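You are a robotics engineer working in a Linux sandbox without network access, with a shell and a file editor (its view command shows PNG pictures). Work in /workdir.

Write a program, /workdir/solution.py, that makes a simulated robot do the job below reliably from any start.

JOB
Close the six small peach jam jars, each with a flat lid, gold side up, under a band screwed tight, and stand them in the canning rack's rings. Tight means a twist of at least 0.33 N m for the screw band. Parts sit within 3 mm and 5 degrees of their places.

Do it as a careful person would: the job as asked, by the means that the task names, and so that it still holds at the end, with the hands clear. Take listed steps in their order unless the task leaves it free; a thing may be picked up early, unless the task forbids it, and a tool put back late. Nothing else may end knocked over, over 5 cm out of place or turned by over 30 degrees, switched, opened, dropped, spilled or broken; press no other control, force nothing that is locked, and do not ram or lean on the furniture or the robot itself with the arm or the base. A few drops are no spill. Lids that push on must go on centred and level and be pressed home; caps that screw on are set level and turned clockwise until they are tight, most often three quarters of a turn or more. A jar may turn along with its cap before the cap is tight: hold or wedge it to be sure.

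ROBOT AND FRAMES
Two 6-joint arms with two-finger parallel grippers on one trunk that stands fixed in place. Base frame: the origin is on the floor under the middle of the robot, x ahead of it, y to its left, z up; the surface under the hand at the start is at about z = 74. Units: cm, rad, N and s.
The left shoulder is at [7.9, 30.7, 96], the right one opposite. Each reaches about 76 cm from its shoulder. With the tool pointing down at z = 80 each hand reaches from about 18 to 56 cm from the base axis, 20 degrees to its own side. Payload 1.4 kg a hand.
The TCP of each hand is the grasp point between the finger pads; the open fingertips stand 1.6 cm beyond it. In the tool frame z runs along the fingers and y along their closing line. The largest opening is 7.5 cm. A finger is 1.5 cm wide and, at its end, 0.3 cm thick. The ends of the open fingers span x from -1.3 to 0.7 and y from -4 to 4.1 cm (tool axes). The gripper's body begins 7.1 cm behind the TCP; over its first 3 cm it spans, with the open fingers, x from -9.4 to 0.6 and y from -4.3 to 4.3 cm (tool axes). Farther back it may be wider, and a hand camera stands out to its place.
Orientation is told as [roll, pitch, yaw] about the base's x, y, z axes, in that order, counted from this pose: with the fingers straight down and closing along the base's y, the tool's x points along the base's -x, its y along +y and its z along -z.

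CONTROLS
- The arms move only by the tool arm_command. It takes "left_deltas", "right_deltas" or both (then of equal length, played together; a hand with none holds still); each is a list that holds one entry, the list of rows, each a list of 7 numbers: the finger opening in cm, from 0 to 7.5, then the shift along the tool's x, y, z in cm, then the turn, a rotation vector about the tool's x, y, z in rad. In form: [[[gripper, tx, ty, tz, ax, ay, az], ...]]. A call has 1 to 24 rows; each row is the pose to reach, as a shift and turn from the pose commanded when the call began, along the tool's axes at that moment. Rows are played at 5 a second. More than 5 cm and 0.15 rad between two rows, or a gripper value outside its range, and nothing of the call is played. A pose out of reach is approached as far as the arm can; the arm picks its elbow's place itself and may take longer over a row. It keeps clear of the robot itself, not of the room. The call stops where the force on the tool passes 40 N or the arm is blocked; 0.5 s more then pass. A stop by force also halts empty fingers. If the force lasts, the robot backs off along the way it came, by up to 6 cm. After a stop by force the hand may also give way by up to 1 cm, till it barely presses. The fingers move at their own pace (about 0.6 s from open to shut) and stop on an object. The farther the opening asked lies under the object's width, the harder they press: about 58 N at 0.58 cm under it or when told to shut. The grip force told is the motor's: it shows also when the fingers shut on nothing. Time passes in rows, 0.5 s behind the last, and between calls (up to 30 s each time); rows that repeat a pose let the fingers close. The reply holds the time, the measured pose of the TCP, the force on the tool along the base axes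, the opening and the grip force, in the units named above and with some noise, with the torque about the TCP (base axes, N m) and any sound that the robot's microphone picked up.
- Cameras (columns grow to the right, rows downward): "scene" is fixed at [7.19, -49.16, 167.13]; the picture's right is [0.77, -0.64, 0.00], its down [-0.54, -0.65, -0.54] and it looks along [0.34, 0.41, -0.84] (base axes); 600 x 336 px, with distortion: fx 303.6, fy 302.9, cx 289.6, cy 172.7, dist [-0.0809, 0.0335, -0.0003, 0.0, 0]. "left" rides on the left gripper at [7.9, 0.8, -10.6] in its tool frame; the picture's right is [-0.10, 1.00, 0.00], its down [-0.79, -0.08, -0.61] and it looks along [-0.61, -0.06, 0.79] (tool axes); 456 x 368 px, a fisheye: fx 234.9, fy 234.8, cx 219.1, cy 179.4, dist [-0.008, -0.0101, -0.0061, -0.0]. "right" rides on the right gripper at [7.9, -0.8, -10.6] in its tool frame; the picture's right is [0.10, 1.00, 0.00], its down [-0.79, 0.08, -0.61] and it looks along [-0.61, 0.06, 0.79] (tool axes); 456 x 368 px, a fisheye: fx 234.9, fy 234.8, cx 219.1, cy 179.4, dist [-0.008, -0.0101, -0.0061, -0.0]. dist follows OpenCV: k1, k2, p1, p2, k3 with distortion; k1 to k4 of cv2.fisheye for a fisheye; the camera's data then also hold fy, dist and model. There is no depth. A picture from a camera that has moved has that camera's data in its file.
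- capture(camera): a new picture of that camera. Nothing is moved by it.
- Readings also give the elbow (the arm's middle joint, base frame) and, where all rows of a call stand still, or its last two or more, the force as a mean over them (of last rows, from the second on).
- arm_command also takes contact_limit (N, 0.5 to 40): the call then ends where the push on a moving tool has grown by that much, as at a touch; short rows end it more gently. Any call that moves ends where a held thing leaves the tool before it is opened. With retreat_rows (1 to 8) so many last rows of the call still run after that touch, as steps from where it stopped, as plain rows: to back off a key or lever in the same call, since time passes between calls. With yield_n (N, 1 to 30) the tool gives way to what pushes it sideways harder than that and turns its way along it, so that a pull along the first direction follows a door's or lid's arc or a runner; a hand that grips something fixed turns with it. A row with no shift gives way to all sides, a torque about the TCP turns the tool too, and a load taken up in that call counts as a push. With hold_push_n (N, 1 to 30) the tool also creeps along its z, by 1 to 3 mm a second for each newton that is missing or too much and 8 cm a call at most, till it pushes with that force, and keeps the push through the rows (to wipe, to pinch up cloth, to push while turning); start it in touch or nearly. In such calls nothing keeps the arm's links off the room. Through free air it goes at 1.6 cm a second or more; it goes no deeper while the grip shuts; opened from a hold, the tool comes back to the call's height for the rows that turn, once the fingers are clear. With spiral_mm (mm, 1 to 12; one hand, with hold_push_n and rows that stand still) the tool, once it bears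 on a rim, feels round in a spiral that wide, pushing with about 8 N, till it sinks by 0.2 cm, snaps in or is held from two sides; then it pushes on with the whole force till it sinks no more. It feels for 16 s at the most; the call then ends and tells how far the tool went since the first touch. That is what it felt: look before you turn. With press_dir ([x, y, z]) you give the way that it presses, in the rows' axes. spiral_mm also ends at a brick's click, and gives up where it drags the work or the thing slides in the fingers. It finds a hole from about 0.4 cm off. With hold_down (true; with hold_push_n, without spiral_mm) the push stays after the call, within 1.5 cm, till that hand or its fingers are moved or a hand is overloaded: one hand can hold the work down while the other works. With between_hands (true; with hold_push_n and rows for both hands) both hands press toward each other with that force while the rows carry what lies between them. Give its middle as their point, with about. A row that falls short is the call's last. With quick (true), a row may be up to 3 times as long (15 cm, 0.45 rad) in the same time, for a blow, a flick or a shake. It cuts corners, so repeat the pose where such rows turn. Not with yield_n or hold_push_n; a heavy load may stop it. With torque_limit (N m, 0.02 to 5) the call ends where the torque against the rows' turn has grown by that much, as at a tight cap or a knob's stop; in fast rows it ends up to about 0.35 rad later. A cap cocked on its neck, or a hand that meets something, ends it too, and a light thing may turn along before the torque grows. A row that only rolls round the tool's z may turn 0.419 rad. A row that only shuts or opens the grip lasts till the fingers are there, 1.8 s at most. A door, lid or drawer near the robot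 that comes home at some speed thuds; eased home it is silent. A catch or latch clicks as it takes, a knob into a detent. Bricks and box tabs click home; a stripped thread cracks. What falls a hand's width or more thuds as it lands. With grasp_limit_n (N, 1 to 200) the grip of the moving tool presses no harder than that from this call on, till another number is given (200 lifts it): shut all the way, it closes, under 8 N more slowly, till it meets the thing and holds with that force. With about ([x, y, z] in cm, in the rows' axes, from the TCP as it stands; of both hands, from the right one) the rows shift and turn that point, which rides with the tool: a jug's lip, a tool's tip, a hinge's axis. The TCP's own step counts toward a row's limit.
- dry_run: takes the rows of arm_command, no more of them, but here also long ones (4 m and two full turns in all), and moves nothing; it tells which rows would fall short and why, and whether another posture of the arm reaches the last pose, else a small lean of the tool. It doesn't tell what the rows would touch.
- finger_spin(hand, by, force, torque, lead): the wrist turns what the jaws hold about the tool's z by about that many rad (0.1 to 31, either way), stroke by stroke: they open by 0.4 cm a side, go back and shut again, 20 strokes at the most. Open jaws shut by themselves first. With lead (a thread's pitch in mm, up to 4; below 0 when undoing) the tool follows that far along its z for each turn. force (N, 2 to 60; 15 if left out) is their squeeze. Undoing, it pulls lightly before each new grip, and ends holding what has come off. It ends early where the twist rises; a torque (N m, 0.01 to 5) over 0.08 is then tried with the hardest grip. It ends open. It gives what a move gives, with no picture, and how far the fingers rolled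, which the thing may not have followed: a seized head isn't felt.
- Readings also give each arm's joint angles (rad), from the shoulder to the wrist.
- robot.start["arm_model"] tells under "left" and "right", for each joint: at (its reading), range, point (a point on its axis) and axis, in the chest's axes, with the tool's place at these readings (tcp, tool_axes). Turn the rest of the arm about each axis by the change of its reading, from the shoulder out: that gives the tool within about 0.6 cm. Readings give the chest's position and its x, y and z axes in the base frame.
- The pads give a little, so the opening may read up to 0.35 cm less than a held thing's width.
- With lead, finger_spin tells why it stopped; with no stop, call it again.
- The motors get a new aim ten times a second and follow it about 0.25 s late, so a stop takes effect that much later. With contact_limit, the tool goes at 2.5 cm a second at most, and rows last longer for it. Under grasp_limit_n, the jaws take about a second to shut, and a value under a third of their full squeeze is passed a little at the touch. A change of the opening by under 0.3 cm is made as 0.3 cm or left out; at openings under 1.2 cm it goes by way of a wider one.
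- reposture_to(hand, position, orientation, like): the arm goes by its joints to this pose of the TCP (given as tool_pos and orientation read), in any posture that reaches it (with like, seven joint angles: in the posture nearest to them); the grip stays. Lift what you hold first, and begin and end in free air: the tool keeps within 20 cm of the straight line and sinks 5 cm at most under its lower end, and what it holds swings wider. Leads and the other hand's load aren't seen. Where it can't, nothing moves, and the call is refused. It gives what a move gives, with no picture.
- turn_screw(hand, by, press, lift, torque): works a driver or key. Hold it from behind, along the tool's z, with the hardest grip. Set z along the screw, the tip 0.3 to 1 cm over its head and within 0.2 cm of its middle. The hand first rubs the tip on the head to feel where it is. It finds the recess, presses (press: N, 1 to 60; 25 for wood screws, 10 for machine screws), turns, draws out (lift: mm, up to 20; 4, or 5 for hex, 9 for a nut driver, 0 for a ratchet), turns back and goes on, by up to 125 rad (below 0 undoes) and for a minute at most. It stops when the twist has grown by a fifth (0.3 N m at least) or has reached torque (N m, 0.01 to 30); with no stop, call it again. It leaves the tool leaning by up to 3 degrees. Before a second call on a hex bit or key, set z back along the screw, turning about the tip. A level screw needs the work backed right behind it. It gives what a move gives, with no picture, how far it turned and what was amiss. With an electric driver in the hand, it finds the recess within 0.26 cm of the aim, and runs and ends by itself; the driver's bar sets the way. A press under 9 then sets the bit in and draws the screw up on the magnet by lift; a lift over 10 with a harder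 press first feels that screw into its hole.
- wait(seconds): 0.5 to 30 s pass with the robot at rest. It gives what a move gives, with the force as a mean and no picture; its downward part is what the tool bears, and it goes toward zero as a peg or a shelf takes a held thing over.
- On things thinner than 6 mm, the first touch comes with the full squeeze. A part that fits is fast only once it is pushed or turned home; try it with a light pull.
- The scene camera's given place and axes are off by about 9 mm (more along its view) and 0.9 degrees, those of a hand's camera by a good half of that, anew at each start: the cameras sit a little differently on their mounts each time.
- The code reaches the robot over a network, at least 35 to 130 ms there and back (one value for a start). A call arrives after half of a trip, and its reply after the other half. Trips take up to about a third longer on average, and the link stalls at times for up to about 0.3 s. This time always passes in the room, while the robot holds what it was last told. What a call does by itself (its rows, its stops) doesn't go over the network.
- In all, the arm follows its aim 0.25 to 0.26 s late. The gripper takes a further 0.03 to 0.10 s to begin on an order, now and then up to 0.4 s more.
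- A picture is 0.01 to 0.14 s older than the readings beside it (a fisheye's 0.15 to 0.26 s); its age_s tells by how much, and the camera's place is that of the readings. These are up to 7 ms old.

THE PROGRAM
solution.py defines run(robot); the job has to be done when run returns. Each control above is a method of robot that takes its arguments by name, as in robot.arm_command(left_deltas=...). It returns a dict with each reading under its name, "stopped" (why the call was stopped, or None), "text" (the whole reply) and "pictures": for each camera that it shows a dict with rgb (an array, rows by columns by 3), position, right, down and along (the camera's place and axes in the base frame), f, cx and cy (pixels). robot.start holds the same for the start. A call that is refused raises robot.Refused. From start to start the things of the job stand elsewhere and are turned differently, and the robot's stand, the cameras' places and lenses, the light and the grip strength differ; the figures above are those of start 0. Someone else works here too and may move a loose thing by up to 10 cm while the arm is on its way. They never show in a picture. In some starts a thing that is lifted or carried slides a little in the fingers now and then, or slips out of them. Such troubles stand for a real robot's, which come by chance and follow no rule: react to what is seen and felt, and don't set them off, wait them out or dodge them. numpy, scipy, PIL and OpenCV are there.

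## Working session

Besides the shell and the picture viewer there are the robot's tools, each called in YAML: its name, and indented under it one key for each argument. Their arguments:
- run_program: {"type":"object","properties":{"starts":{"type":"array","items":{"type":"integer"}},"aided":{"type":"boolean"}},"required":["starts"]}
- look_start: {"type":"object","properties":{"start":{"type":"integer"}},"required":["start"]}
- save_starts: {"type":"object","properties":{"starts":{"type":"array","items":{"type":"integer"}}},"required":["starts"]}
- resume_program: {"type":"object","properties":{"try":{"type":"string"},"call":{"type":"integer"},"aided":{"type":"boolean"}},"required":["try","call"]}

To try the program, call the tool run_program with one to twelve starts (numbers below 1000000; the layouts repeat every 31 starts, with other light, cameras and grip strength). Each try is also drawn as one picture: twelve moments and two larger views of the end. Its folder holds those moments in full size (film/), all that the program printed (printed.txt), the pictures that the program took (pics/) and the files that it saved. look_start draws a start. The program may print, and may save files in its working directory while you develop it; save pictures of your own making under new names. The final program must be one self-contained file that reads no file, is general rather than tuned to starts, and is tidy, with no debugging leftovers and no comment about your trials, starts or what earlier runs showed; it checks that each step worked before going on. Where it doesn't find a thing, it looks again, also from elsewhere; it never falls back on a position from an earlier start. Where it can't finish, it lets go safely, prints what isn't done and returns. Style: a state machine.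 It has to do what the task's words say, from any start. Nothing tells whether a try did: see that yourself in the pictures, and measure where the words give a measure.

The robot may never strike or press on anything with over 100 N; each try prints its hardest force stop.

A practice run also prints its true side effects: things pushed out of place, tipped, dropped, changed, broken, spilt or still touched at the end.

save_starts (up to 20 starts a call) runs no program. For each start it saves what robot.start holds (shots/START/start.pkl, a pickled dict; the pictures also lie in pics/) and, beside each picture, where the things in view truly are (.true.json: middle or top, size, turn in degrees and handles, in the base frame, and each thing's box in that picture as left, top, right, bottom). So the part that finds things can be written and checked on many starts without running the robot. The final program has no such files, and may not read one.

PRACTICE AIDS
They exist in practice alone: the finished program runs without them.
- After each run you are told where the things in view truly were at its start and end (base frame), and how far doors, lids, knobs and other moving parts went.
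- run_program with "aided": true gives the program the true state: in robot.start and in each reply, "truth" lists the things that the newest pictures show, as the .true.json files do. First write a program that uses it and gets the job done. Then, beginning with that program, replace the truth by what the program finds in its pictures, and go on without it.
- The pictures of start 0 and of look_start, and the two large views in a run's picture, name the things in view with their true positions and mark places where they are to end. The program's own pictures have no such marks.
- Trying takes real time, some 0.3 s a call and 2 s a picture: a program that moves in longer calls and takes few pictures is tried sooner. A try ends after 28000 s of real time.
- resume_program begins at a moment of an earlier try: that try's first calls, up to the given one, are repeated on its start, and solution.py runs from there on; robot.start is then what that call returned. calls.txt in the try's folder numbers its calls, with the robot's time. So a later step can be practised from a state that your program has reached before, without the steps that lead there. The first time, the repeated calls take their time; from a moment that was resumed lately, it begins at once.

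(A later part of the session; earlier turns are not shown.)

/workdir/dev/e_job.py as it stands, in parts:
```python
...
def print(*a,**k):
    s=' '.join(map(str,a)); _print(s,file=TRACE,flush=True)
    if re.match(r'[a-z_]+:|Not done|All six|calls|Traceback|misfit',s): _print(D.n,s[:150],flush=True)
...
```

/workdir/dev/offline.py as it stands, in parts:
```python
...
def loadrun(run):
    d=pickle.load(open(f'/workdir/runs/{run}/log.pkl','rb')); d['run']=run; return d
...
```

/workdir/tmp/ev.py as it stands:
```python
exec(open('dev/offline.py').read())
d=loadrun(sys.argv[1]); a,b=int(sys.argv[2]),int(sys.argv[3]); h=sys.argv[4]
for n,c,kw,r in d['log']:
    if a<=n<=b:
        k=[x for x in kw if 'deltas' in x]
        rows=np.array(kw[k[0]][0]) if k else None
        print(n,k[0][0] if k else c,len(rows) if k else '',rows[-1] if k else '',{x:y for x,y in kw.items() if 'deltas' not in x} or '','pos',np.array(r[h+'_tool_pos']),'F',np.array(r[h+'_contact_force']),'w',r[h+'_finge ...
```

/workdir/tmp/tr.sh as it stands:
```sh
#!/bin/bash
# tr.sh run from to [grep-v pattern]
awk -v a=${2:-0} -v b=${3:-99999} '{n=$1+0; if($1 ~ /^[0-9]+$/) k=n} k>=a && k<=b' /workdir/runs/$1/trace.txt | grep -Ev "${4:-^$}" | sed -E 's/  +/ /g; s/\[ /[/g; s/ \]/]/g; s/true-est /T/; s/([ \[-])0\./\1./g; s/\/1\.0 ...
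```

```bash
cd /workdir && python3 tmp/ev.py 025_start3 616 624 left; echo; python3 tmp/ev.py 025_start2 1169 1177 left; cat tmp/v.py dev/offline.py; python3 - <<'E'
import sys; sys.argv=['x']
exec(open('dev/offline.py').read())
for r,n0 in (('025_start3',621),('025_start2',1174)):
    d=loadrun(r)
    for n,c,kw,x in d['log']:
        if n==n0: print(x['text'][:900]); print(np.array(kw['left_deltas'][0]))
E
```

```text
616 l 4 [ 7.5   0.42  0.04  0.51 -0.    0.01  0.  ]  pos [ 29.55 -16.1   82.96] F [ 0.1 -3.   0.4] w 7.47 0.0  
617 l 4 [ 7.5  -0.28 -0.03 -0.35 -0.   -0.    0.  ]  pos [ 29.54 -16.23  83.31] F [-1.2  0.   0.1] w 7.47 0.0  
618 l 2 [0. 0. 0. 0. 0. 0. 0.] {'grasp_limit_n': 200} pos [ 29.56 -16.22  83.32] F [ 0.3 -0.1  1.1] w 7.22 50.4  
619 l 7 [ 0.   -2.29  0.16 -3.96 -0.   -0.07 -0.  ]  pos [ 29.57 -16.11  85.14] F [-0.3 -0.7 -6.2] w 7.22 49.5  
621 l 24 [  0.    25.08  27.62 -13.62  -0.3    0.03  -0.78]  pos [24.85 -6.34 91.89] F [ 1.9 -2.8  0.3] w 0.0 37.8 stopped in row 8 (left hand): the held thing left the tool; the commanded pose is now the measured one 
623 l 2 [7.5 0.  0.  0.  0.  0.  0. ] {'grasp_limit_n': 200} pos [24.82 -6.33 91.85] F [0.7 0.3 0.3] w 7.5 0.0  
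624 l 4 [ 7.5   1.54 -0.07  0.94  0.    0.06  0.  ]  pos [24.37 -5.46 90.75] F [-0.2  1.7 -0.8] w 7.5 0.0  

1169 l 7 [ 7.5   0.5   0.03  1.66 -0.   -0.   -0.  ]  pos [ 28.64 -12.16  86.13] F [-0.2  0.5  1.4] w 7.5 0.2  
1170 l 9 [ 7.5   1.19  0.03  2.49 -0.    0.02 -0.  ]  pos [ 28.5  -11.82  83.26] F [ 0.   0.6 -0.1] w 7.5 0.0  
1171 l 2 [0. 0. 0. 0. 0. 0. 0.] {'grasp_limit_n': 200} pos [ 28.52 -11.78  83.07] F [0.3 0.7 0.7] w 7.12 55.3  
1172 l 7 [ 0.   -2.47 -0.08 -3.66  0.   -0.07  0.  ]  pos [ 28.43 -11.83  84.88] F [ 0.3  0.2 -4.8] w 7.12 56.2  
1174 l 18 [ 0.   16.38 16.3  -9.03 -0.27 -0.   -0.7 ]  pos [33.65 -2.91 89.74] F [-0.7  1.  -0.4] w 0.0 42.7 stopped in row 10 (left hand): the held thing left the tool; the commanded pose is now the measured one 
1176 l 2 [7.5 0.  0.  0.  0.  0.  0. ] {'grasp_limit_n': 200} pos [33.65 -2.88 89.77] F [-0.7 -0.7  0.1] w 7.48 0.1  
1177 l 4 [ 7.5   1.78  0.15  0.95 -0.01  0.06  0.  ]  pos [32.97 -2.16 88.68] F [-0.1  0.2  1.5] w 7.48 0.0  
# v.py run scale box n n n ...
exec(open('dev/offline.py').read())
d=loadrun(sys.argv[1]); s=int(sys.argv[2]); box=None if sys.argv[3]=='-' else tuple(map(int,sys.argv[3].split(',')))
ims=[show(pic(d,int(n)),[],s,box) for n in sys.argv[4:]]
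per=max(1,1400//ims[0].shape[1]); ims+=[0*ims[0]]*(-len(ims)%per if len(ims)>per else 0)
cv2.imwrite('tmp/a.png',np.vstack([np.hstack(ims[i:i+per]) for i in range(0,len(ims),per)]))
import pickle,sys,glob,json,time
for f in sorted(glob.glob('/workdir/src/[a-y]_*.py')): exec(compile(open(f).read(),f,'exec'))
sys.path.insert(0,'/workdir/tmp'); from mont import mont
np.set_printoptions(linewidth=200,suppress=True,precision=2)
class FakeRobot:
    Refused=KeyError
    def __init__(s,start): s.start=start
    def capture(s,camera): return {'pictures':{camera:s.next}}
def old_log(s,n=99):
    log=pickle.load(open(f'/workdir/runs/004_start{s}/log.pkl','rb')); link=Link(FakeRobot(log[0][1])); arms={h:Arm(link,h) for h in ("left","right")}; out={}; racks={}
    for h,a in arms.items():
        E=[e for e in log if e[0]=='pic' and e[1]==h and e[2]=='rack']
        def look(e): link.reply.update(e[4]); link.robot.next=e[3]; return a.look()
        for e in E[:n]: p=look(e); a.note_rack(p)
        racks[h]=a.calibrate(p); out[h]=[look(e) for e in E]
    return log[0][1]['truth'],arms,out,racks
def draw(p,shape,pose,im,s):
    pts,_=contour(p,shape,pose)
    for u in p.project(apply(pose,pts)): cv2.circle(im,tuple(np.round((u+.5)*s-.5).astype(int).tolist()),1,(255,0,0),-1)

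def load(run):
    d=pickle.load(open(f'/workdir/runs/{run}/log.pkl','rb')); P=[]
    for tag,name,shot,pose,tool,hidden,width,n,truth in d['pics']:
        p=Picture(shot,pose,hidden); p.tag,p.name,p.tool,p.width,p.n,p.truth=tag,name,tool,width,n,truth; P.append(p)
    return d,P
def crop(p,point,size=70,s=4,im=None):
    u=p.project(point); im=cv2.resize(p.rgb[...,::-1],None,fx=s,fy=s,interpolation=cv2.INTER_CUBIC) if im is None else im
    return cv2.getRectSubPix(im,(2*size*s,2*size*s),((u+.5)*s).tolist())
def truth_of(s):
    c=pickle.load(open(f'/workdir/cache/{s}.pkl','rb')); rack=c['rack']; T=c['start']['truth']
    t=[t for t in T if 'rack' in t['name']][0]; yaw=np.radians(t['yaw']); a=rotvec(rack[:3,:3])[2]; yw=a+((yaw-a+np.pi/2)%np.pi-np.pi/2)
    M=rack@inverse(frame(rot([0,0,yw]),[*t['centre'][:2],PLATE]))
    return rack,M,{k:[apply(M,[*t['centre'][:2],t['foot_top_z'][0]]) for t in T if n in t['name']] for k,n in (('jar','jam jar'),('lid','lid'),('band','band'))}
def loadrun(run):
    d=pickle.load(open(f'/workdir/runs/{run}/log.pkl','rb')); d['run']=run; return d
def pic(d,n):
    "picture of call n of a Job run"
    _,name,who,pose,tool,width,truth=[p for p in d['pics'] if p[0]==n][0]
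    k=sorted((x for x in glob.glob(f"/workdir/runs/{d['run']}/pics/*_*.json") if 'true' not in x),key=lambda x:int(x.split('/')[-1].split('_')[0])); f=k[[p[0] for p in d['pics']].index(n)-len(d['pics'])]
    shot=json.load(open(f)); shot['rgb']=cv2.imread(f[:-4]+'png')[...,::-1].copy()
    p=Picture(shot,pose,d['hidden'][name]); p.tool,p.who,p.name,p.truth,p.n=tool,who,name,truth,n; return p
def show(p,items=(),s=2,box=None):
    im=cv2.resize(p.rgb[...,::-1],None,fx=s,fy=s,interpolation=cv2.INTER_CUBIC)
    for shape,pose in items: draw(p,shape,pose if np.ndim(pose)==2 else upright(np.array(pose,float)),im,s)
    return im if box is None else im[box[1]*s:box[3]*s,box[0]*s:box[2]*s]
def truepos(d,p,key,near):
    L=[apply(d['M'],[*t['centre'][:2],t['foot_top_z'][0]]) for t in p.truth if key in t['name']]; return min(L,key=lambda c:gap(c,near))
def arms_of(run):
    d=loadrun(run); c=pickle.load(open(f"/workdir/cache/{run.split('start')[1]}.pkl",'rb')); link=Link(FakeRobot(c['start'])); A={h:Arm(link,h) for h in('left','right')}
    for h,a in A.items(): a.chain.offsets,a.chain.base,a.mount,a.hidden=c[h]
    return d,c,link,A
time: 1082.9
left_tool_pos: [24.85, -6.34, 91.89]
left_orientation: [0.028, -0.347, -1.112]
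left_contact_force: [1.9, -2.8, 0.3]
left_wrist_torque: [0.03, -0.03, -0.03]
left_finger_gap: 0.0
left_gripper_force: 37.8
left_joint angles: [1.103, 0.391, 0.0, 1.597, 0.806, 1.595, -0.009]
left_elbow: [11.41, 19.19, 120.4]
right_tool_pos: [24.33, -52.31, 96.66]
right_orientation: [0.03, -0.22, -0.875]
right_contact_force: [-1.2, -0.5, -0.2]
right_wrist_torque: [-0.02, 0.0, 0.0]
right_finger_gap: 7.5
right_gripper_force: 0.0
right_joint angles: [-0.901, 0.03, 0.0, 1.834, 1.059, 1.536, -0.026]
right_elbow: [7.72, -32.19, 122.4]
left joints allow a turn about the tool's z of: [2.094, -2.094]
chest position: [-0.0, -0.0, 96.01]
chest axes: [[1.0, 0.0, 0.0], [0.0, 1.0, 0.0], [0.0, 0.0, 1.0]]
stopped in row 8 (left hand): the held thing left the tool; the commanded pose is now the measured one
[[  0.     0.28   0.01  -0.48  -0.     0.     0.  ]
 [  0.     0.99   0.05  -1.58  -0.     0.     0.  ]
 [  0.     2.19   0.09  -3.09  -0.     0.     0.  ]
 [  0.     3.58   0.13  -4.52  -0.     0.     0.  ]
 [  0.     5.16   0.16  -5.85  -0.     0.01   0.  ]
 [  0.     6.92   0.19  -7.08  -0.     0.01   0.  ]
 [  0.     8.84   0.21  -8.18  -0.     0.01   0.  ]
 [  0.    10.92   0.23  -9.14  -0.     0.01   0.  ]
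 [  0.    12.46   0.24  -9.73  -0.     0.01   0.  ]
 [  0.    13.14   0.24  -9.96  -0.     0.01   0.  ]
 [  0.    13.16   0.97  -9.95  -0.01   0.01  -0.02]
 [  0.    13.25   2.68  -9.94  -0.02   0.01  -0.06]
 [  0.    13.52   5.1   -9.97  -0.05   0.02  -0.12]
 [  0.    13.94   7.5  -10.05  -0.07   0.02  -0.18]
 [  0.    14.5    9.87 -10.19  -0.09   0.02  -0.25]
 [  0.    15.21  12.19 -10.39  -0.12   0.02  -0.31]
 [  0.    16.06  14.47 -10.64  -0.14   0.02  -0.37]
 [  0.    17.05  16.68 -10.94  -0.16   0.02  -0.43]
 [  0.    18.18  18.81 -11.3   -0.19   0.02  -0.49]
 [  0.    19.43  20.87 -11.71  -0.21   0.03  -0.55]
 [  0.    20.8   22.83 -12.16  -0.23   0.03  -0.61]
 [  0.    22.29  24.7  -12.66  -0.26   0.03  -0.68]
 [  0.    23.9   26.46 -13.21  -0.28   0.03  -0.74]
 [  0.    25.08  27.62 -13.62  -0.3    0.03  -0.78]]
time: 2117.6
left_tool_pos: [33.65, -2.91, 89.74]
left_orientation: [-0.021, -0.376, -0.777]
left_contact_force: [-0.7, 1.0, -0.4]
left_wrist_torque: [-0.01, -0.01, -0.01]
left_finger_gap: 0.0
left_gripper_force: 42.7
left_joint angles: [0.867, 0.461, 0.0, 1.588, 0.717, 1.583, 0.086]
left_elbow: [14.92, 19.52, 119.69]
right_tool_pos: [23.29, -52.6, 96.79]
right_orientation: [-0.009, -0.224, -0.934]
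right_contact_force: [0.7, 0.3, -0.3]
right_wrist_torque: [-0.03, -0.01, 0.04]
right_finger_gap: 7.5
right_gripper_force: 0.0
right_joint angles: [-0.913, 0.009, 0.0, 1.848, 1.061, 1.583, 0.021]
right_elbow: [7.4, -31.8, 122.41]
left joints allow a turn about the tool's z of: [2.094, -1.92]
chest position: [-0.0, 0.02, 96.0]
chest axes: [[1.0, 0.0, 0.0], [0.0, 1.0, 0.0], [0.0, 0.0, 1.0]]
stopped in row 10 (left hand): the held thing left the tool; the commanded pose is now the measured one
[[ 0.   -0.15 -0.   -0.38 -0.   -0.    0.  ]
 [ 0.   -0.5  -0.01 -1.27 -0.   -0.    0.  ]
 [ 0.   -0.82 -0.02 -2.17 -0.   -0.    0.  ]
 [ 0.   -0.94 -0.03 -2.56 -0.   -0.    0.  ]
 [ 0.   -0.66  0.62 -2.75 -0.01 -0.   -0.02]
 [ 0.    0.06  2.11 -3.18 -0.02  0.   -0.06]
 [ 0.    1.21  4.13 -3.81 -0.05  0.   -0.13]
 [ 0.    2.49  6.04 -4.44 -0.07  0.   -0.19]
 [ 0.    3.9   7.82 -5.07 -0.1   0.   -0.25]
 [ 0.    5.43  9.47 -5.7  -0.12  0.   -0.32]
 [ 0.    7.06 10.99 -6.31 -0.15  0.   -0.38]
 [ 0.    8.78 12.35 -6.91 -0.17  0.   -0.45]
 [ 0.   10.58 13.57 -7.48 -0.2   0.   -0.51]
 [ 0.   12.46 14.64 -8.03 -0.22 -0.   -0.57]
 [ 0.   14.4  15.55 -8.55 -0.24 -0.   -0.64]
 [ 0.   15.78 16.09 -8.89 -0.26 -0.   -0.68]
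 [ 0.   16.38 16.3  -9.03 -0.27 -0.   -0.7 ]
 [ 0.   16.38 16.3  -9.03 -0.27 -0.   -0.7 ]]
```

View /workdir/runs/025_start2/film.png

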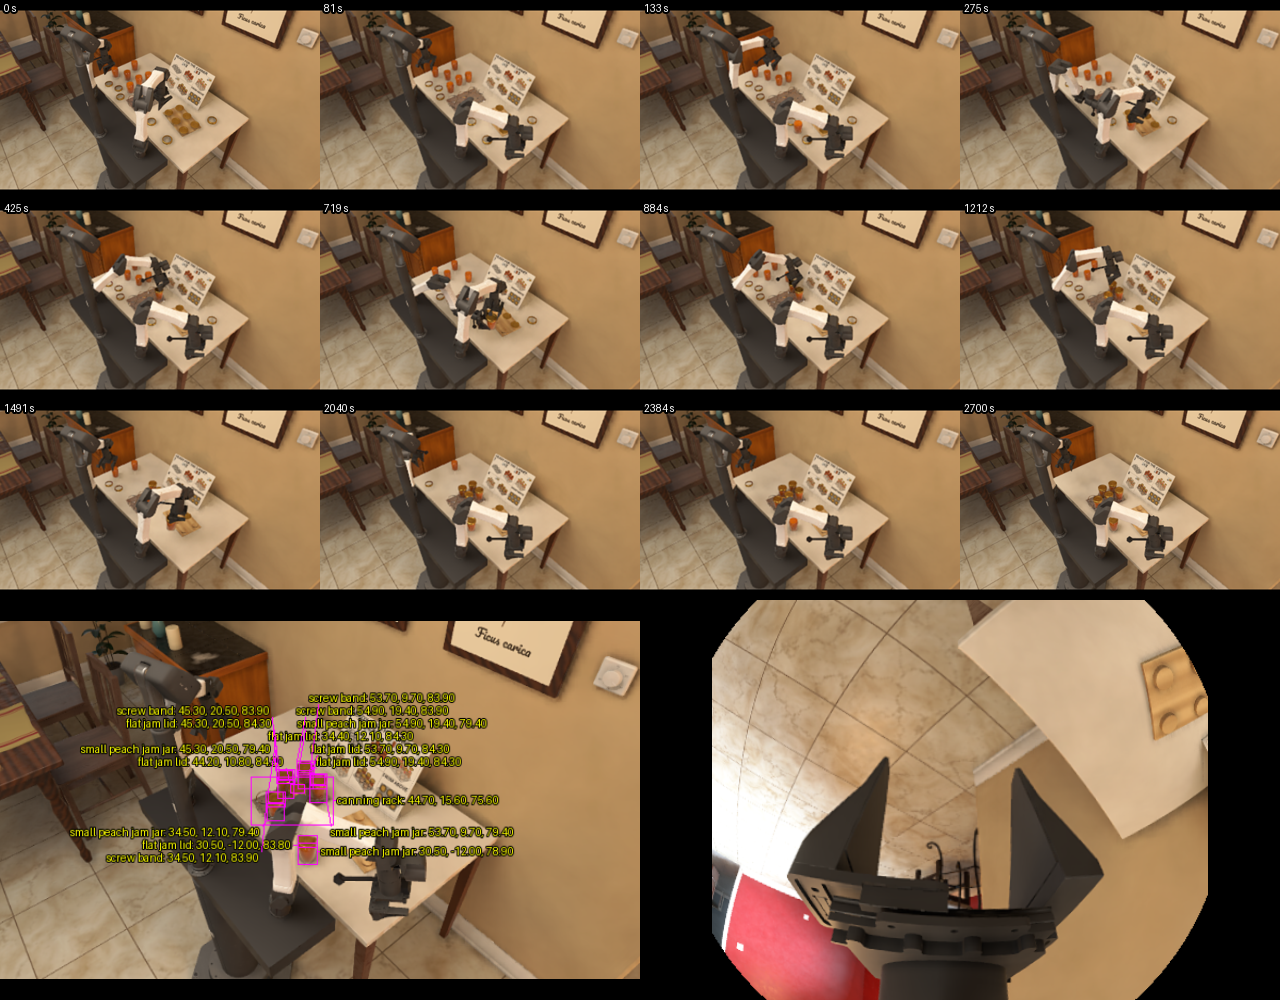

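```bash
cd /workdir && rm -f tmp/a.png; python3 tmp/v.py 025_start3 1 - 611 620 622 && cp tmp/a.png tmp/b.png && python3 tmp/v.py 025_start2 1 - 1167 1173 1175 && python3 -c "
import cv2,numpy as np
cv2.imwrite('tmp/a.png',np.vstack([cv2.imread('tmp/b.png'),cv2.imread('tmp/a.png')]))"; for r in 025_start2 025_start3 025_start7; do grep -E ' lift |left the tool' runs/$r/trace.txt | awk '{printf "%s%s ", $1, ($2=="lift"?"":"!")}'; echo; done
```

```text
53 76 101 117 172 273 297 369 386 437 519 542 570 595 611 658 717 742 769 794 809 857 931 956 984 1008 1022 1173 [1174]! stand_in_rack:! 1254 1303 1334 1362 
52 75 103 122 171 285 312 339 358 405 500 527 553 569 620 [621]! stand_in_rack:! 738 760 891 943 968 992 1042 1078 1104 1134 1162 1178 1225 1382 1408 1439 1466 1482 
59 78 120 142 159 205 258 283 394 417 612 660 707 733 762 850 944 
```

View /workdir/tmp/a.png

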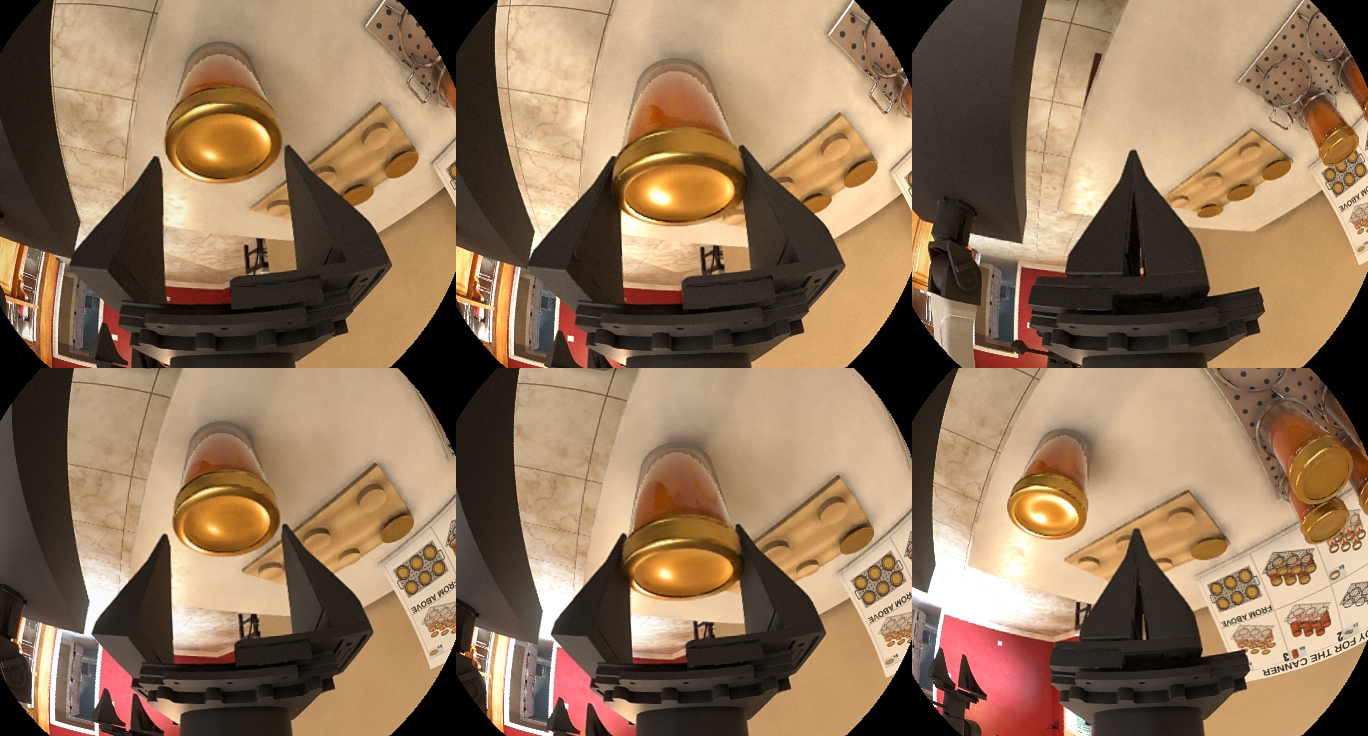

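```bash
cd /workdir && tmp/tr.sh 025_start2 1345 1500; python3 tmp/ev.py 025_start2 1381 1392 right | cut -c1-170; python3 - <<'E'
import sys; sys.argv=['x']
exec(open('dev/offline.py').read())
d=loadrun('025_start2')
for n,name,who,pose,tool,w,truth in d['pics']:
    if n>1376 and name=='right' and n<1440: print(n,who,[(t['name'][:10],t['centre'],t['tilt']) for t in truth if 'band' in t['name'] and t['centre'][2]<83])
E
```

```text
 1345 jam [.1 -.11 .] T[.11 -.06 -.01]
 1348 press_down 83.58 [29.85 -11.79 83.59] F[-.2 -.7 6.3] M[-.04 . -.04] w6.53
 1350 release [29.92 -11.78 83.67] F[-.1 -.6 1.4] M[.04 .03 .02] w6.53
 1354 locate LID d[-.01 .01 -.04] s0.99 T[.22 -.18 -.02]
1354 SHIFT left band [30.3 53.46 74.] lean .30 .0 > [27.79 -.05 74.] .0
 1357 locate BAND d[.08 .06 .04] s0.92 
 1359 last_loo BAND d[.08 -.06 .01] s0.98 
 1361 grasp [30.4 53.51 74.05] F[-.6 .1 1.5] M[-.04 -.04 -.01] w7.12
 1362 lift [30.1 53.21 75.99] F[1.4 .3 -1.6] M[.02 -.02 .03] w7.12
 1363 check_ho BAND d[.06 .06 .01] s0.93/0.92 
 1372 release [27.81 -.08 74.23] F[.1 1.4 1.2] M[-.03 .06 -.03] w7.12
1374 PUT_BAND right band [27.81 -.08 74.] lean .00 1.8 > [29.89 -11.79 83.31] 1.9
 1379 locate BAND d[.12 .25 .1] s0.97 
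 1381 last_loo BAND d[.14 -.05 -.01] s0.92 
put_band: the right hand does not hold the band
1388 RECOVER 
1396 SURVEY 
 {'jar with a lid': 1, 'closed jar': 5} ledge 15.5
1492 GIVE_UP 
Not done: 1 of the jars are not closed tight, 1 do not stand in the rack.
calls 1492 setbacks 4 cpu 36
1382 r 4 [ 7.5   0.2   0.07  0.11 -0.    0.    0.01]  pos [28.55  0.61 78.08] F [ 0.7 -0.1  1.1] w 7.5 0.0  
1383 r 7 [ 7.5  -0.03  0.07  1.79 -0.    0.    0.01]  pos [28.81  1.15 76.58] F [0.2 0.2 0.8] w 7.5 0.1  
1384 r 4 [ 7.5  -0.03  0.64  0.26 -0.03 -0.    0.  ]  pos [28.48  0.52 75.99] F [-1.  -0.2  0. ] w 7.5 0.1  
1385 r 4 [ 7.5   0.   -0.1  -0.29  0.   -0.   -0.  ]  pos [28.39  0.23 75.99] F [-0.4 -0.3  0.3] w 7.5 0.1  
1386 r 4 [ 7.5  -0.04 -0.4  -0.29  0.01  0.    0.  ]  pos [28.37  0.3  76.11] F [ 0.3  0.8 -0.7] w 7.5 0.1  
1387 r 4 [ 7.5   0.01 -0.34 -0.17  0.02  0.    0.  ]  pos [28.48  0.48 76.19] F [ 0.6  1.3 -0.2] w 7.5 0.1  
1388 r 2 [0. 0. 0. 0. 0. 0. 0.] {'grasp_limit_n': 40} pos [28.48  0.55 76.2 ] F [ 0.9  0.7 -0.4] w 1.19 34.0  
1389 r 2 [7.5 0.  0.  0.  0.  0.  0. ] {'grasp_limit_n': 200} pos [28.5   0.55 76.23] F [0.6 0.3 0.1] w 7.46 0.1  
1390 r 4 [ 7.5 -0.   0.   0.  -0.  -0.   0. ]  pos [28.49  0.55 76.23] F [ 0.1  0.4 -0.1] w 7.46 0.1  
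1391 r 7 [ 7.5   0.03 -0.04 -2.01  0.    0.   -0.  ]  pos [28.49  0.48 78.11] F [-0.5  1.  -0.4] w 7.46 0.0  
1392 r 7 [ 7.5   0.03 -0.05 -2.01  0.    0.   -0.  ]  pos [28.49  0.31 80.03] F [ 0.1  0.  -0.1] w 7.46 0.0  
1379 locate []
1381 grasp []
1417 overview []
1419 overview []
1421 overview []
1423 overview []
1425 overview []
1427 overview []
```

```bash
cd /workdir && rm -f tmp/a.png; python3 - <<'E'
import sys; sys.argv=['x']
exec(open('dev/offline.py').read())
d=loadrun('025_start2')
print([(p[0],p[1][0],p[2][:4]) for p in d['pics'] if 1370<p[0]<1430])
E
python3 tmp/v.py 025_start2 1 - 1379 1381 1419 1421 1423 1425
```

```text
[(1372, 'l', 'let_'), (1379, 'r', 'loca'), (1381, 'r', 'gras'), (1398, 'l', 'over'), (1400, 'l', 'over'), (1402, 'l', 'over'), (1404, 'l', 'over'), (1406, 'l', 'over'), (1408, 'l', 'over'), (1410, 'l', 'over'), (1412, 'l', 'over'), (1414, 'l', 'over'), (1417, 'r', 'over'), (1419, 'r', 'over'), (1421, 'r', 'over'), (1423, 'r', 'over'), (1425, 'r', 'over'), (1427, 'r', 'over')]
```

View /workdir/tmp/a.png

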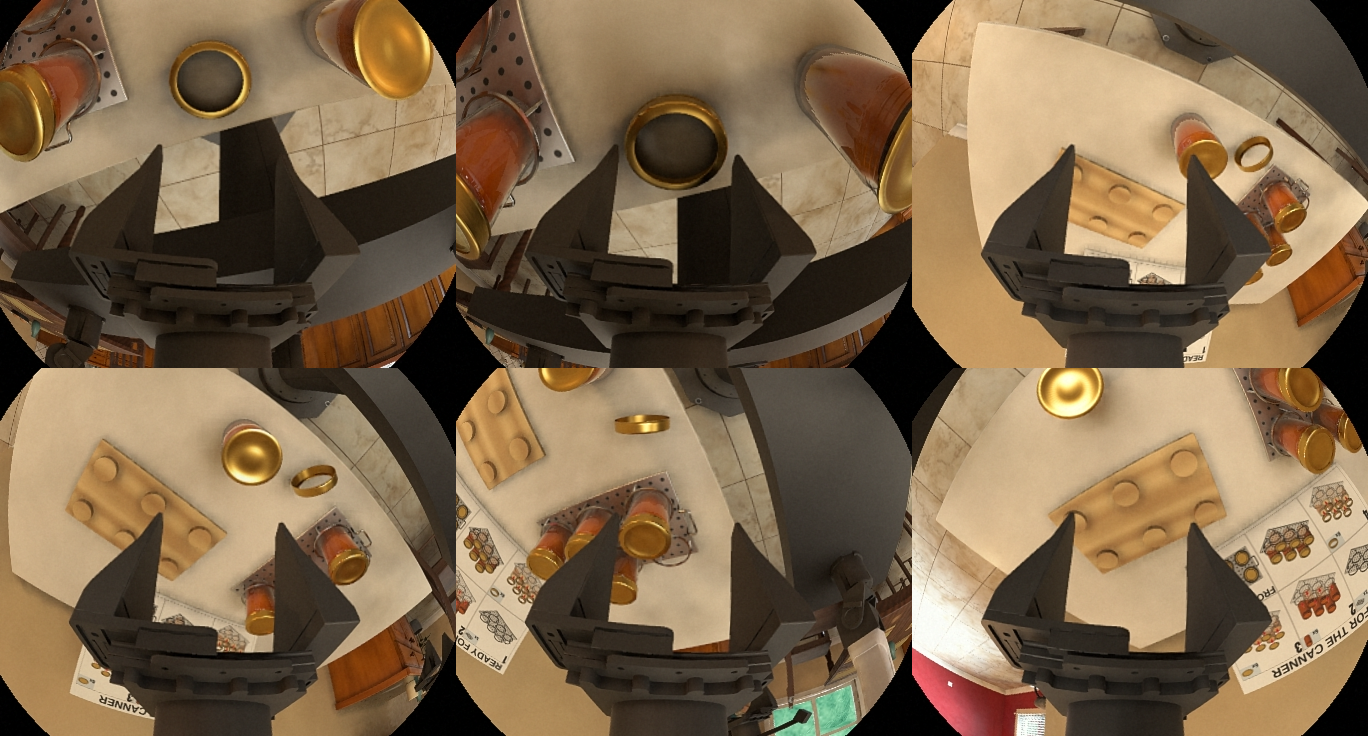

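```bash
cd /workdir && tmp/tr.sh 025_start14 108 140; python3 tmp/ev.py 025_start14 132 137 right | cut -c1-150; echo ---; tmp/tr.sh 025_start7 408 432 'check_ho'; tmp/tr.sh 025_start7 490 515 'check_ho'
```

```text
 111 release [56.33 -29.56 74.09] F[-.9 -.8 .7] M[-.03 -.02 .01] w7.2
113 PUT_BAND right band [56.33 -29.56 74.] lean .00 1.45 > [22.98 7.98 83.31] 1.9
 115 locate BAND d[-.26 -.19 .1] s0.68 
 118 last_loo BAND d[-.05 -.06 .06] s0.80 
 122 grasp [56.11 -29.78 74.13] F[.6 .8 .9] M[. .04 .] w7.22
 123 lift [55.72 -29.7 75.72] F[.5 .6 -1.2] M[.02 .02 -.02] w7.22
 124 check_ho BAND d[-.01 .04 .03] s0.84/0.91 
 127 locate LID_ON_JAR d[.01 -.06 .05] s0.83 T[.25 -.12 -.06]
 127 check_ho BAND d[-.02 -.08 .01] s0.70/0.92 
 130 hover_over [22.98 7.92 84.41] F[-1. .5 .] M[-.01 .02 .01] w7.22
 134 press_down 83.14 [22.79 7.86 83.14] F[.6 1.5 9.1] M[-.21 -.01 -.03] w7.22
134 START_THREAD 
start_thread: arm_command was refused: row 1 steps farther than a row can; nothing moved
137 RECOVER 
 140 TOUCH lower [-.31 .55 -7.91] F[-2.5 .3 25.7] M[-.07 -.31 .07] w7.22
recover: something is in the way of the jar with a loose band
140 RECOVER 
 [142] stopped: stopped in row 6 (right hand): the force on the tool passed its limit at 41 N (the readings are from after the stop); the commanded po
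recover: stopped in row 6 (right hand): the force on the tool passed its limit at 41 N (the readings are from after the stop); the commanded pose is n
132 r 4 [ 0.   -0.03 -0.03  0.28  0.01  0.   -0.  ]  pos [23.56  8.91 86.54] F [-0.1  1.3  2.4] w 7.22 31.5  
133 r 6 [ 0.   -0.13  0.07  0.61 -0.   -0.    0.  ]  pos [23.42  8.83 85.83] F [0.2 0.7 1.9] w 7.22 31.1  
134 r 3 [ 0.   -0.91  1.67  2.29 -0.07 -0.05  0.  ]  pos [23.24  8.82 85.71] F [0.6 1.5 9.1] w 7.22 31.8  
135 r 24 [ 0.    0.18 -0.36  0.46  0.08 -0.    2.85]  pos [23.42  8.65 85.63] F [0.  0.2 7.5] w 7.22 31.8  
136 r 9 [ 0.    0.27 -0.42  0.18  0.03  0.    0.95]  pos [23.32  8.69 85.61] F [0.4 0.2 8.6] w 7.22 31.3  
---
 410 last_loo BAND d[-.08 -.05 .09] s0.90 
 416 grasp [28.03 -46.74 74.24] F[-.3 -.5 .] M[.02 .02 -.01] w7.24
 417 lift [27.97 -46.58 76.49] F[-.2 . -.6] M[-.06 .03 .03] w7.24
 421 locate LID_ON_JAR d[-.18 -.12 -.03] s0.91 T[.14 -.14 .03]
 423 hover_over [24.14 -18.22 84.4] F[-.3 .5 -.6] M[-.03 .01 -.01] w7.24
 426 TOUCH seat_band [.14 -.04 -.44] F[-.3 1.1 6.] M[-.21 .03 -.04] w7.24
 427 press_down 83.19 [24.07 -18.24 83.19] F[-.4 2.8 12.2] M[-.28 .06 -.02] w7.24
427 START_THREAD 
 430 turn_band [24.07 -18.2 83.18] F[.6 1.9 11.9] M[-.25 .24 .01] w7.24
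start_thread: a pose is out of the right arm's reach
430 RECOVER 
 491 TOUCH reach_round [.08 -.16 -2.01] F[.9 1. 5.8] M[-.13 .16 .01] w7.51
 496 TOUCH reach_round [.03 -.15 -2.01] F[.3 .6 6.2] M[-.17 .15 -.01] w7.51
 501 TOUCH reach_round [.04 -.09 -2.] F[-.6 .2 5.9] M[-.17 .2 -.02] w7.51
 509 grasp [23.98 -18.23 74.06] F[.2 -.8 .7] M[.05 -.03 .03] w7.21
 510 press_down 73.99 [23.9 -18.18 74.] F[-.7 1.3 7.8] M[. -.09 .02] w7.21
510 START_THREAD 
 513 turn_band [23.91 -18.16 73.99] F[.9 .7 8.8] M[-.01 .08 .1] w7.21
start_thread: a pose is out of the right arm's reach
513 RECOVER 
```

```bash
cd /workdir && tmp/tr.sh 025_start7 694 800 ''; grep -E '^[0-9]+ [A-Z_]+' runs/025_start7/trace.txt | awk '{printf "%s %s %s %s; ", $1, tolower($2), $3, $4}' | cut -c1-1500
```

```text
 695 locate BAND_ON_JAR d[-.03 -.06 .01] s0.98 T[-.02 .23 -.04]
 695 rack_shift [-.01 -.17 .]
 695 OFF [.03 .05 -.] T[-. .1 -.05]
695 SHIFT left open jar [53.17 19.18 74.] lean .45 .0 > [24.16 -18.73 74.] -.8
 697 locate JAR d[.28 .03 .] s0.86 T[-.18 -.08 -.]
 699 last_loo JAR d[.03 -.09 .02] s0.70 T[-.22 .01 -.02]
 705 grasp [53.44 19.16 74.] F[-3.2 .7 -.3] M[-.04 -.18 .01] w6.6
 707 lift [53.16 19.14 75.63] F[.7 .1 -4.7] M[.01 .01 .01] w6.6
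 716 release [24.11 -18.76 74.27] F[-.1 .8 2.5] M[-.05 .09 -.01] w6.6
718 PUT_LID right lid [36.95 -15.98 75.8] lean .15 .25 > [24.11 -18.76 83.65] .0
 722 locate LID d[.03 .02 -.02] s0.85 T[-.02 -.25 .02]
 724 last_loo LID d[.15 -.17 .02] s0.68 T[-.17 -.08 -.01]
 732 grasp [37.16 -16.17 75.8] F[.2 .4 -.1] M[-.01 -.05 -.01] w6.56
 733 lift [36.95 -16.24 77.89] F[-.3 . -.8] M[.02 -.02 .01] w6.56
 734 check_ho LID d[-.05 .05 .] s0.68/0.96 T[-.25 -.05 -.1] t1
 736 locate JAR d[.31 .48 .02] s0.78 T[-.03 -.18 -.02]
 736 check_ho LID d[.05 -.07 .] s0.60 T[-.17 -.18 -.07] t1
 738 hover_over [24.44 -18.26 84.8] F[.2 .3 -.4] M[. .03 -.02] w6.56
 739 jam [-.03 .04 .] T[-. -.22 -.02]
 743 press_down 83.55 [24.44 -18.35 83.55] F[.4 -.1 3.8] M[.05 .04 -.02] w6.56
 745 release [24.43 -18.3 83.57] F[-.8 -.3 .6] M[.02 -.03 .05] w6.56
 749 locate LID d[-.1 .01 .01] s0.94 T[-.03 -.19 -.08]
749 PUT_BAND left band [22.49 32.68 74.] lean .45 -1.1 > [24.31 -18.26 83.32] 1.8
 752 locate BAND d[.05 -.08 .07] s0.83 T[.08 -.06 -.07]
 754 last_loo BAND d[.01 .02 .01] s0.83 T[.07 -.08 -.07]
 761 grasp [22.46 32.54 74.07] F[.1 .8 .] M[-.01 -.02 .01] w7.21
 762 lift [22.61 32.56 76.32] F[-.6 -.5 -1.4] M[-.03 -.02 .04] w7.21
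 763 check_ho BAND d[-.06 .01 .01] s0.60/0.93 T[.07 -.07 -.12] t1
 766 locate LID_ON_JAR d[-.09 -.54 .05] s0.68 T[.16 .34 -.07]
 766 check_ho BAND d[-. .02 .02] s0.68/0.93 T[-.08 .81 -3.93] t51
 771 hover_over [24.27 -18.75 84.57] F[-.5 -.1 .7] M[-.01 . -.01] w7.21
 775 press_down 83.90 [24.3 -18.82 83.9] F[2.1 -1.2 10.7] M[.2 .18 -.03] w7.21
 779 locate LID_ON_JAR d[.13 .14 .09] s0.88 T[.02 .2 -.16]
 779 check_ho BAND d[-. .01 .02] s0.67/0.93 T[-.12 .76 -4.] t51
 781 hover_over [24.29 -18.7 84.59] F[-.5 .1 .6] M[.02 . -.04] w7.21
 785 press_down 83.05 [24.45 -18.49 83.05] F[-1.3 2.9 6.8] M[-.19 -.03 .04] w7.14
 789 locate LID_ON_JAR d[.39 .62 .07] s0.84 T[.03 .29 -.22]
 789 check_ho BAND d[-.11 .24 -.01] s0.73/0.92 T[-.11 .73 -3.78] t51
 791 hover_over [24.71 -18.09 84.69] F[-1.3 .9 -.6] M[. -.01 .02] w7.14
 795 press_down 83.01 [25.16 -17.98 83.02] F[-.8 1. 7.4] M[-.2 -.01 .01] w7.11
put_band: the band does not go over the lid
797 RECOVER 
0 calibrate  ; 8 survey  ; 40 shift right open; 70 put_lid right lid; 111 shift right band; 130 put_band right band; 154 start_thread  ; 159 screw_tight  ; 194 stand_in_rack right closed; 224 check_in_ring  ; 226 centre_in_ring  ; 243 check_in_ring  ; 245 shift left open; 269 put_lid right lid; 337 shift right band; 342 recover  ; 351 survey  ; 383 shift right band; 405 put_band right band; 427 start_thread  ; 430 recover  ; 442 survey  ; 474 regrip_band  ; 510 start_thread  ; 513 recover  ; 524 survey  ; 588 regrip_band  ; 607 start_thread  ; 612 screw_tight  ; 646 stand_in_rack left closed; 674 check_in_ring  ; 676 centre_in_ring  ; 693 check_in_ring  ; 695 shift left open; 718 put_lid right lid; 749 put_band left band; 797 recover  ; 810 survey  ; 842 put_band left band; 886 recover  ; 899 survey  ; 931 put_band left band; 981 recover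  ; 
```

```bash
cd /workdir && cat > tmp/notes.py <<'E'
# notes.py runs: unusual lines in the replies
exec(open('dev/offline.py').read())
import re
for r in sys.argv[1:]:
    d=loadrun(r); out=[]
    for n,c,kw,x in d['log']:
        for l in x['text'].split('\n'):
            if not re.match(r'(time|left_|right_|chest|left joints allow|right joints allow|stopped in)',l) and l.strip():
                h='left' if 'left_deltas' in kw else 'right'
                out.append((n,h[0],l,np.array(x[h+'_joint angles']),np.array(x[h+'_tool_pos'])))
    print(r,len(out)); seen={}
    for n,h,l,q,p in out: seen.setdefault((h,re.sub(r'[-\d.]+','#',l)),[]).append((n,l,q,p))
    for (h,k),L in seen.items():
        print(' ',h,len(L),L[0][1][:230])
        if 'mean' not in k:
            for n,l,q,p in L[::max(1,len(L)//5)]: print('     ',n,q,p,re.findall(r'[-\d.]*\d',l)[:5])
E
python3 tmp/notes.py 025_start2 025_start14 025_start7 025_start3 | cut -c1-260
```

```text
025_start2 0
025_start14 11
  r 2 right hand out of reach, approached as far as the arm can: row 4 (row 4: the arm would meet the robot's body; short by 0.0 cm and 0.087 rad)
      135 [ 1.25  0.64  0.    1.47  0.99  1.57 -1.39] [23.42  8.65 85.63] ['4', '4', '0.0', '0.087']
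      136 [ 1.25  0.64  0.    1.47  0.99  1.57 -1.39] [23.32  8.69 85.61] ['1', '1', '0.1', '0.122']
  r 9 stops so far: 1, the hardest at 41 N
      142 [1.09 0.74 0.   1.32 1.06 1.56 0.04] [24.49  5.88 85.19] ['1', '41']
      143 [1.09 0.74 0.   1.31 1.07 1.56 0.04] [24.63  6.11 85.52] ['1', '41']
      144 [1.09 0.74 0.   1.33 1.04 1.57 0.04] [24.64  6.14 84.87] ['1', '41']
      145 [1.09 0.74 0.   1.33 1.03 1.57 0.04] [24.68  6.11 84.83] ['1', '41']
      146 [1.09 0.74 0.   1.33 1.03 1.57 0.04] [24.71  6.1  84.94] ['1', '41']
      147 [1.08 0.74 0.   1.32 1.1  1.55 0.04] [24.    5.05 85.23] ['2', '42']
      148 [1.08 0.74 0.   1.3  1.09 1.55 0.04] [24.42  5.73 85.49] ['2', '42']
      149 [1.09 0.73 0.   1.34 1.04 1.56 0.04] [24.44  5.85 84.9 ] ['2', '42']
      150 [1.09 0.74 0.   1.33 1.04 1.56 0.04] [24.54  5.88 84.85] ['2', '42']
025_start7 6
  r 6 right hand out of reach, approached as far as the arm can: row 1 (row 1: the arm would meet the robot's body; short by 0.3 cm and 0.07 rad)
      428 [ 0.77 -0.12  0.    2.48  0.78  1.52 -1.67] [ 23.37 -18.11  84.77] ['1', '1', '0.3', '0.07']
      429 [ 0.77 -0.12  0.    2.48  0.78  1.52 -1.65] [ 23.37 -18.13  84.77] ['1', '1', '0.0', '0.105']
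      430 [ 0.77 -0.12  0.    2.48  0.78  1.52 -1.65] [ 23.37 -18.12  84.77] ['1', '1', '0.1', '0.175']
      511 [ 0.78 -0.1   0.    2.5   0.75  1.52 -1.64] [ 23.2  -18.03  84.17] ['2', '2', '0.1', '0.157']
      512 [ 0.78 -0.1   0.    2.5   0.75  1.52 -1.64] [ 23.21 -18.05  84.17] ['1', '1', '0.1', '0.122']
      513 [ 0.78 -0.1   0.    2.5   0.75  1.52 -1.64] [ 23.21 -18.05  84.17] ['1', '1', '0.2', '0.175']
025_start3 1
  l 1 heard: thud
      623 [ 1.1   0.39  0.    1.6   0.81  1.59 -0.01] [24.82 -6.33 91.85] []
```

```bash
cd /workdir && cat src/a_geometry.py
```

```text
import time
from contextlib import contextmanager
from dataclasses import dataclass
from itertools import islice, product

import cv2
import numpy as np
from scipy.optimize import least_squares
from scipy.spatial import cKDTree
from scipy.spatial.transform import Rotation

# ---------------------------------------------------------------- geometry (cm, rad; poses come singly or stacked)

X, Y, Z = np.eye(3)
CROSS = np.array([np.cross(np.eye(3), axis) for axis in (X, Y, Z)])
TOOL_DOWN = np.diag([-1.0, 1.0, -1.0])


def rot(vector):
    return cv2.Rodrigues(np.asarray(vector, float))[0]


def rotvec(R):
    return Rotation.from_matrix(R).as_rotvec()


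def about(axis, angle):
    """The rotation about the x, y or z axis."""
    K, angle = CROSS["xyz".index(axis)], np.asarray(angle, float)[..., None, None]
    return np.eye(3) + np.sin(angle) * K + (1 - np.cos(angle)) * (K @ K)


def frame(R, p):
    T = np.zeros(max(R.shape[:-2], np.shape(p)[:-1], key=len) + (4, 4))
    T[..., :3, :3], T[..., :3, 3], T[..., 3, 3] = R, p, 1.0
    return T


def inverse(T):
    return np.linalg.inv(T)


def apply(T, points):
    points = np.asarray(points, float)
    shift = T[..., None, :3, 3] if points.ndim > 1 else T[..., :3, 3]
    return points @ T[..., :3, :3].swapaxes(-1, -2) + shift


def shifted(T, shift):
    return frame(T[..., :3, :3], T[..., :3, 3] + shift)


def raised(T, height):
    return shifted(T, np.multiply.outer(height, Z))


def upright(place):
    return frame(np.eye(3), place)


def turned(T, R):
    """T turned where it is."""
    return frame(R @ T[:3, :3], T[:3, 3])


def tool_axes(heading, lean=0.0, spin=0.0):
    """The tool pointing down, leant forward towards heading and spun clockwise about its own axis."""
    return about("z", heading) @ about("y", -lean) @ TOOL_DOWN @ about("z", spin)


def between(A, B, share):
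    turn = np.multiply.outer(share, rotvec(B[:3, :3] @ A[:3, :3].T))
    return frame(Rotation.from_rotvec(turn).as_matrix() @ A[:3, :3], A[:3, 3] + np.multiply.outer(share, (B - A)[:3, 3]))


def gap(a, b):
    """The distance of two places seen from above."""
    step = np.subtract(a, b)
    return np.hypot(step[..., 0], step[..., 1])


def ramp(values, low, high):
    return np.clip((values - low) / (high - low), 0, 1)


def circle(radius, z, count=72):
    a = np.arange(count) * 2 * np.pi / count
    return np.c_[radius * np.cos(a), radius * np.sin(a), np.full(count, z)]


# ---------------------------------------------------------------- kinematics

JOINTS = [0, 1, 3, 4, 5, 6]
SAG = np.radians([0.0, 0.035, 0.03, 0.3, 0.0, 0.0])             # give of the links, per N m
STIFFNESS = np.array([80.0, 80.0, 80.0, 10.0, 10.0, 10.0])      # of the motors, N m per rad
PINCH = np.array([-0.3, 0.0, 1.2])                              # between the fingertips, in the tool's frame
WEIGHTS = np.array([11.0, 9.0, 4.0, 7.0])                       # N, at the elbow, the wrist, its centre and the hand
BORNE = np.array([[0] * 4, [1] * 4, [0, 1, 1, 1], [0, 0, 1, 1], [0] * 4, [0] * 4])     # by which joints


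class Chain:
    """One arm's kinematics: a turn about the vertical, three pitches in that plane, and the wrist's yaw and roll.

    The joints' angles are those of the motors; offsets, sag and base tell how the arm truly stands."""

    def __init__(self, model, chest):
        points = apply(chest, np.array(model["point"])[JOINTS])
        axes = np.array(model["axis"])[JOINTS] @ chest[:3, :3].T
        U, _, V = np.linalg.svd(np.array(model["tool_axes"]).T)
        tool = chest @ frame(U @ V, model["tcp"])
        centre = points[5] + axes[5] * ((points[4] - points[5]) @ axes[5])
        self.shoulder, self.centre = points[0], apply(inverse(tool), centre)
        flat = self.in_plane(np.vstack([points[1:4], centre]))
        upper, fore, wrist = np.diff(flat)
        self.root = flat[0]
        self.lengths = np.array([abs(upper), abs(fore), wrist * np.exp(1j * self.wrist_angles(tool)[2])])
        q = self.read_joints(tool)
        signs = np.sign(np.sum(self.links(q)[1] * axes, axis=1))
        spans = np.array(model["range"])[JOINTS] - np.array(model["at"])[JOINTS, None]
        self.low, self.high = q + np.sort(signs[:, None] * spans).T
        self.offsets, self.base = np.zeros(6), np.eye(4)

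    def heading_to(self, place):
        return np.arctan2(place[..., 1] - self.shoulder[1], place[..., 0] - self.shoulder[0])

    def distance_to(self, place):
        return gap(place, self.shoulder)

    def in_plane(self, place):
        """A place in the arm's upright plane, as a complex number."""
        return self.distance_to(place) + 1j * (place[..., 2] - self.shoulder[2])

    def wrist_angles(self, T):
        """For a pose of the tool: the wrist's centre in the arm's plane, its heading, and the pitch, yaw and roll."""
        centre = apply(T, self.centre)
        heading = self.heading_to(centre)
        M = about("z", -heading) @ T[..., :3, :3] @ TOOL_DOWN
        return (self.in_plane(centre), heading, np.arctan2(M[..., 0, 2], M[..., 2, 2]),
                -np.arcsin(np.clip(M[..., 1, 2], -1, 1)), np.arctan2(M[..., 1, 0], M[..., 1, 1]))

    def read_joints(self, T):
        """The angles at which the tool reads this pose; the elbow is straight where it is too far."""
        centre, heading, pitch, yaw, roll = self.wrist_angles(T)
        upper, fore, wrist = self.lengths
        span = centre - wrist * np.exp(-1j * pitch) - self.root
        elbow = np.arccos(np.clip(((abs(span) ** 2 - upper ** 2 - fore ** 2) / (2 * upper * fore)).real, -1, 1))
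        shoulder = np.angle((upper + fore * np.exp(-1j * elbow)) / span)
        return np.stack([heading, shoulder, elbow, pitch - shoulder - elbow, yaw, roll], axis=-1)

    def links(self, q):
        """The tool's pose as it reads at these angles, and each joint's axis and place."""
        pitches = np.cumsum(q[..., 1:4], axis=-1)
        flat = self.root + np.cumsum(self.lengths * np.exp(-1j * pitches), axis=-1)
        flat = np.concatenate([np.broadcast_to([0, self.root], flat[..., :2].shape), flat, flat[..., 2:]], axis=-1)
        plane = about("z", q[..., 0])
        points = self.shoulder + flat.real[..., None] * plane[..., None, :, 0] + flat.imag[..., None] * Z
        yawed = plane @ about("y", pitches[..., 2]) @ about("x", q[..., 4])
        R = yawed @ about("z", q[..., 5]) @ TOOL_DOWN
        axes = np.stack([plane[..., 2], *[plane[..., 1]] * 3, yawed[..., 0], yawed[..., 2]], axis=-2)
        return frame(R, points[..., 5, :] - R @ self.centre), axes, points

    def read_pose(self, q):
        return self.links(q)[0]

    def levers(self, q):
        """The torques on the joints (N m): of the arm's weight, of a newton on the fingertips, and of a twist."""
        T, axes, points = self.links(q)
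        masses = np.concatenate([points[..., 2:5, :], apply(T, [[-4.0, 0.0, -10.0], PINCH])], axis=-2)
        arms = (masses[..., None, :, :] - points[..., None, :]) / 100
        lever = axes[..., 1, None] * arms[..., 0] - axes[..., 0, None] * arms[..., 1]
        return (lever[..., :4] * BORNE) @ WEIGHTS, lever[..., 4], -axes[..., 2]

    def sag(self, q, load):
        own, tip, _ = self.levers(q)
        return SAG * (own + np.asarray(load)[..., None] * tip)

    def aim(self, q, push, twist=0.0):
        """The pose to command for the fingertips to stay at q, pressing down (N) and twisting clockwise (N m)."""
        _, tip, turn = self.levers(q)
        return self.read_pose(q + (np.asarray(push)[..., None] * tip + twist * turn) / STIFFNESS)

    def true_pose(self, q, load=0.0):
        return self.base @ self.read_pose(q + self.offsets + self.sag(q, load))

    def true_joints(self, T, load=0.0):
        q = self.read_joints(inverse(self.base) @ T) - self.offsets
        return q - self.sag(q - self.sag(q, load), load)

    def reaches(self, T, margin=0.07, bend=0.25):
        """Whether the arm gets to a pose, clear of its joints' ends and with its elbow this bent."""
        q = self.read_joints(inverse(self.base) @ T)
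        slack = np.minimum(q - self.offsets - self.low, self.high - q + self.offsets).min(axis=-1)
        return (slack > margin) & (q[..., 2] + np.minimum(-self.offsets[2], 0) > bend)
```

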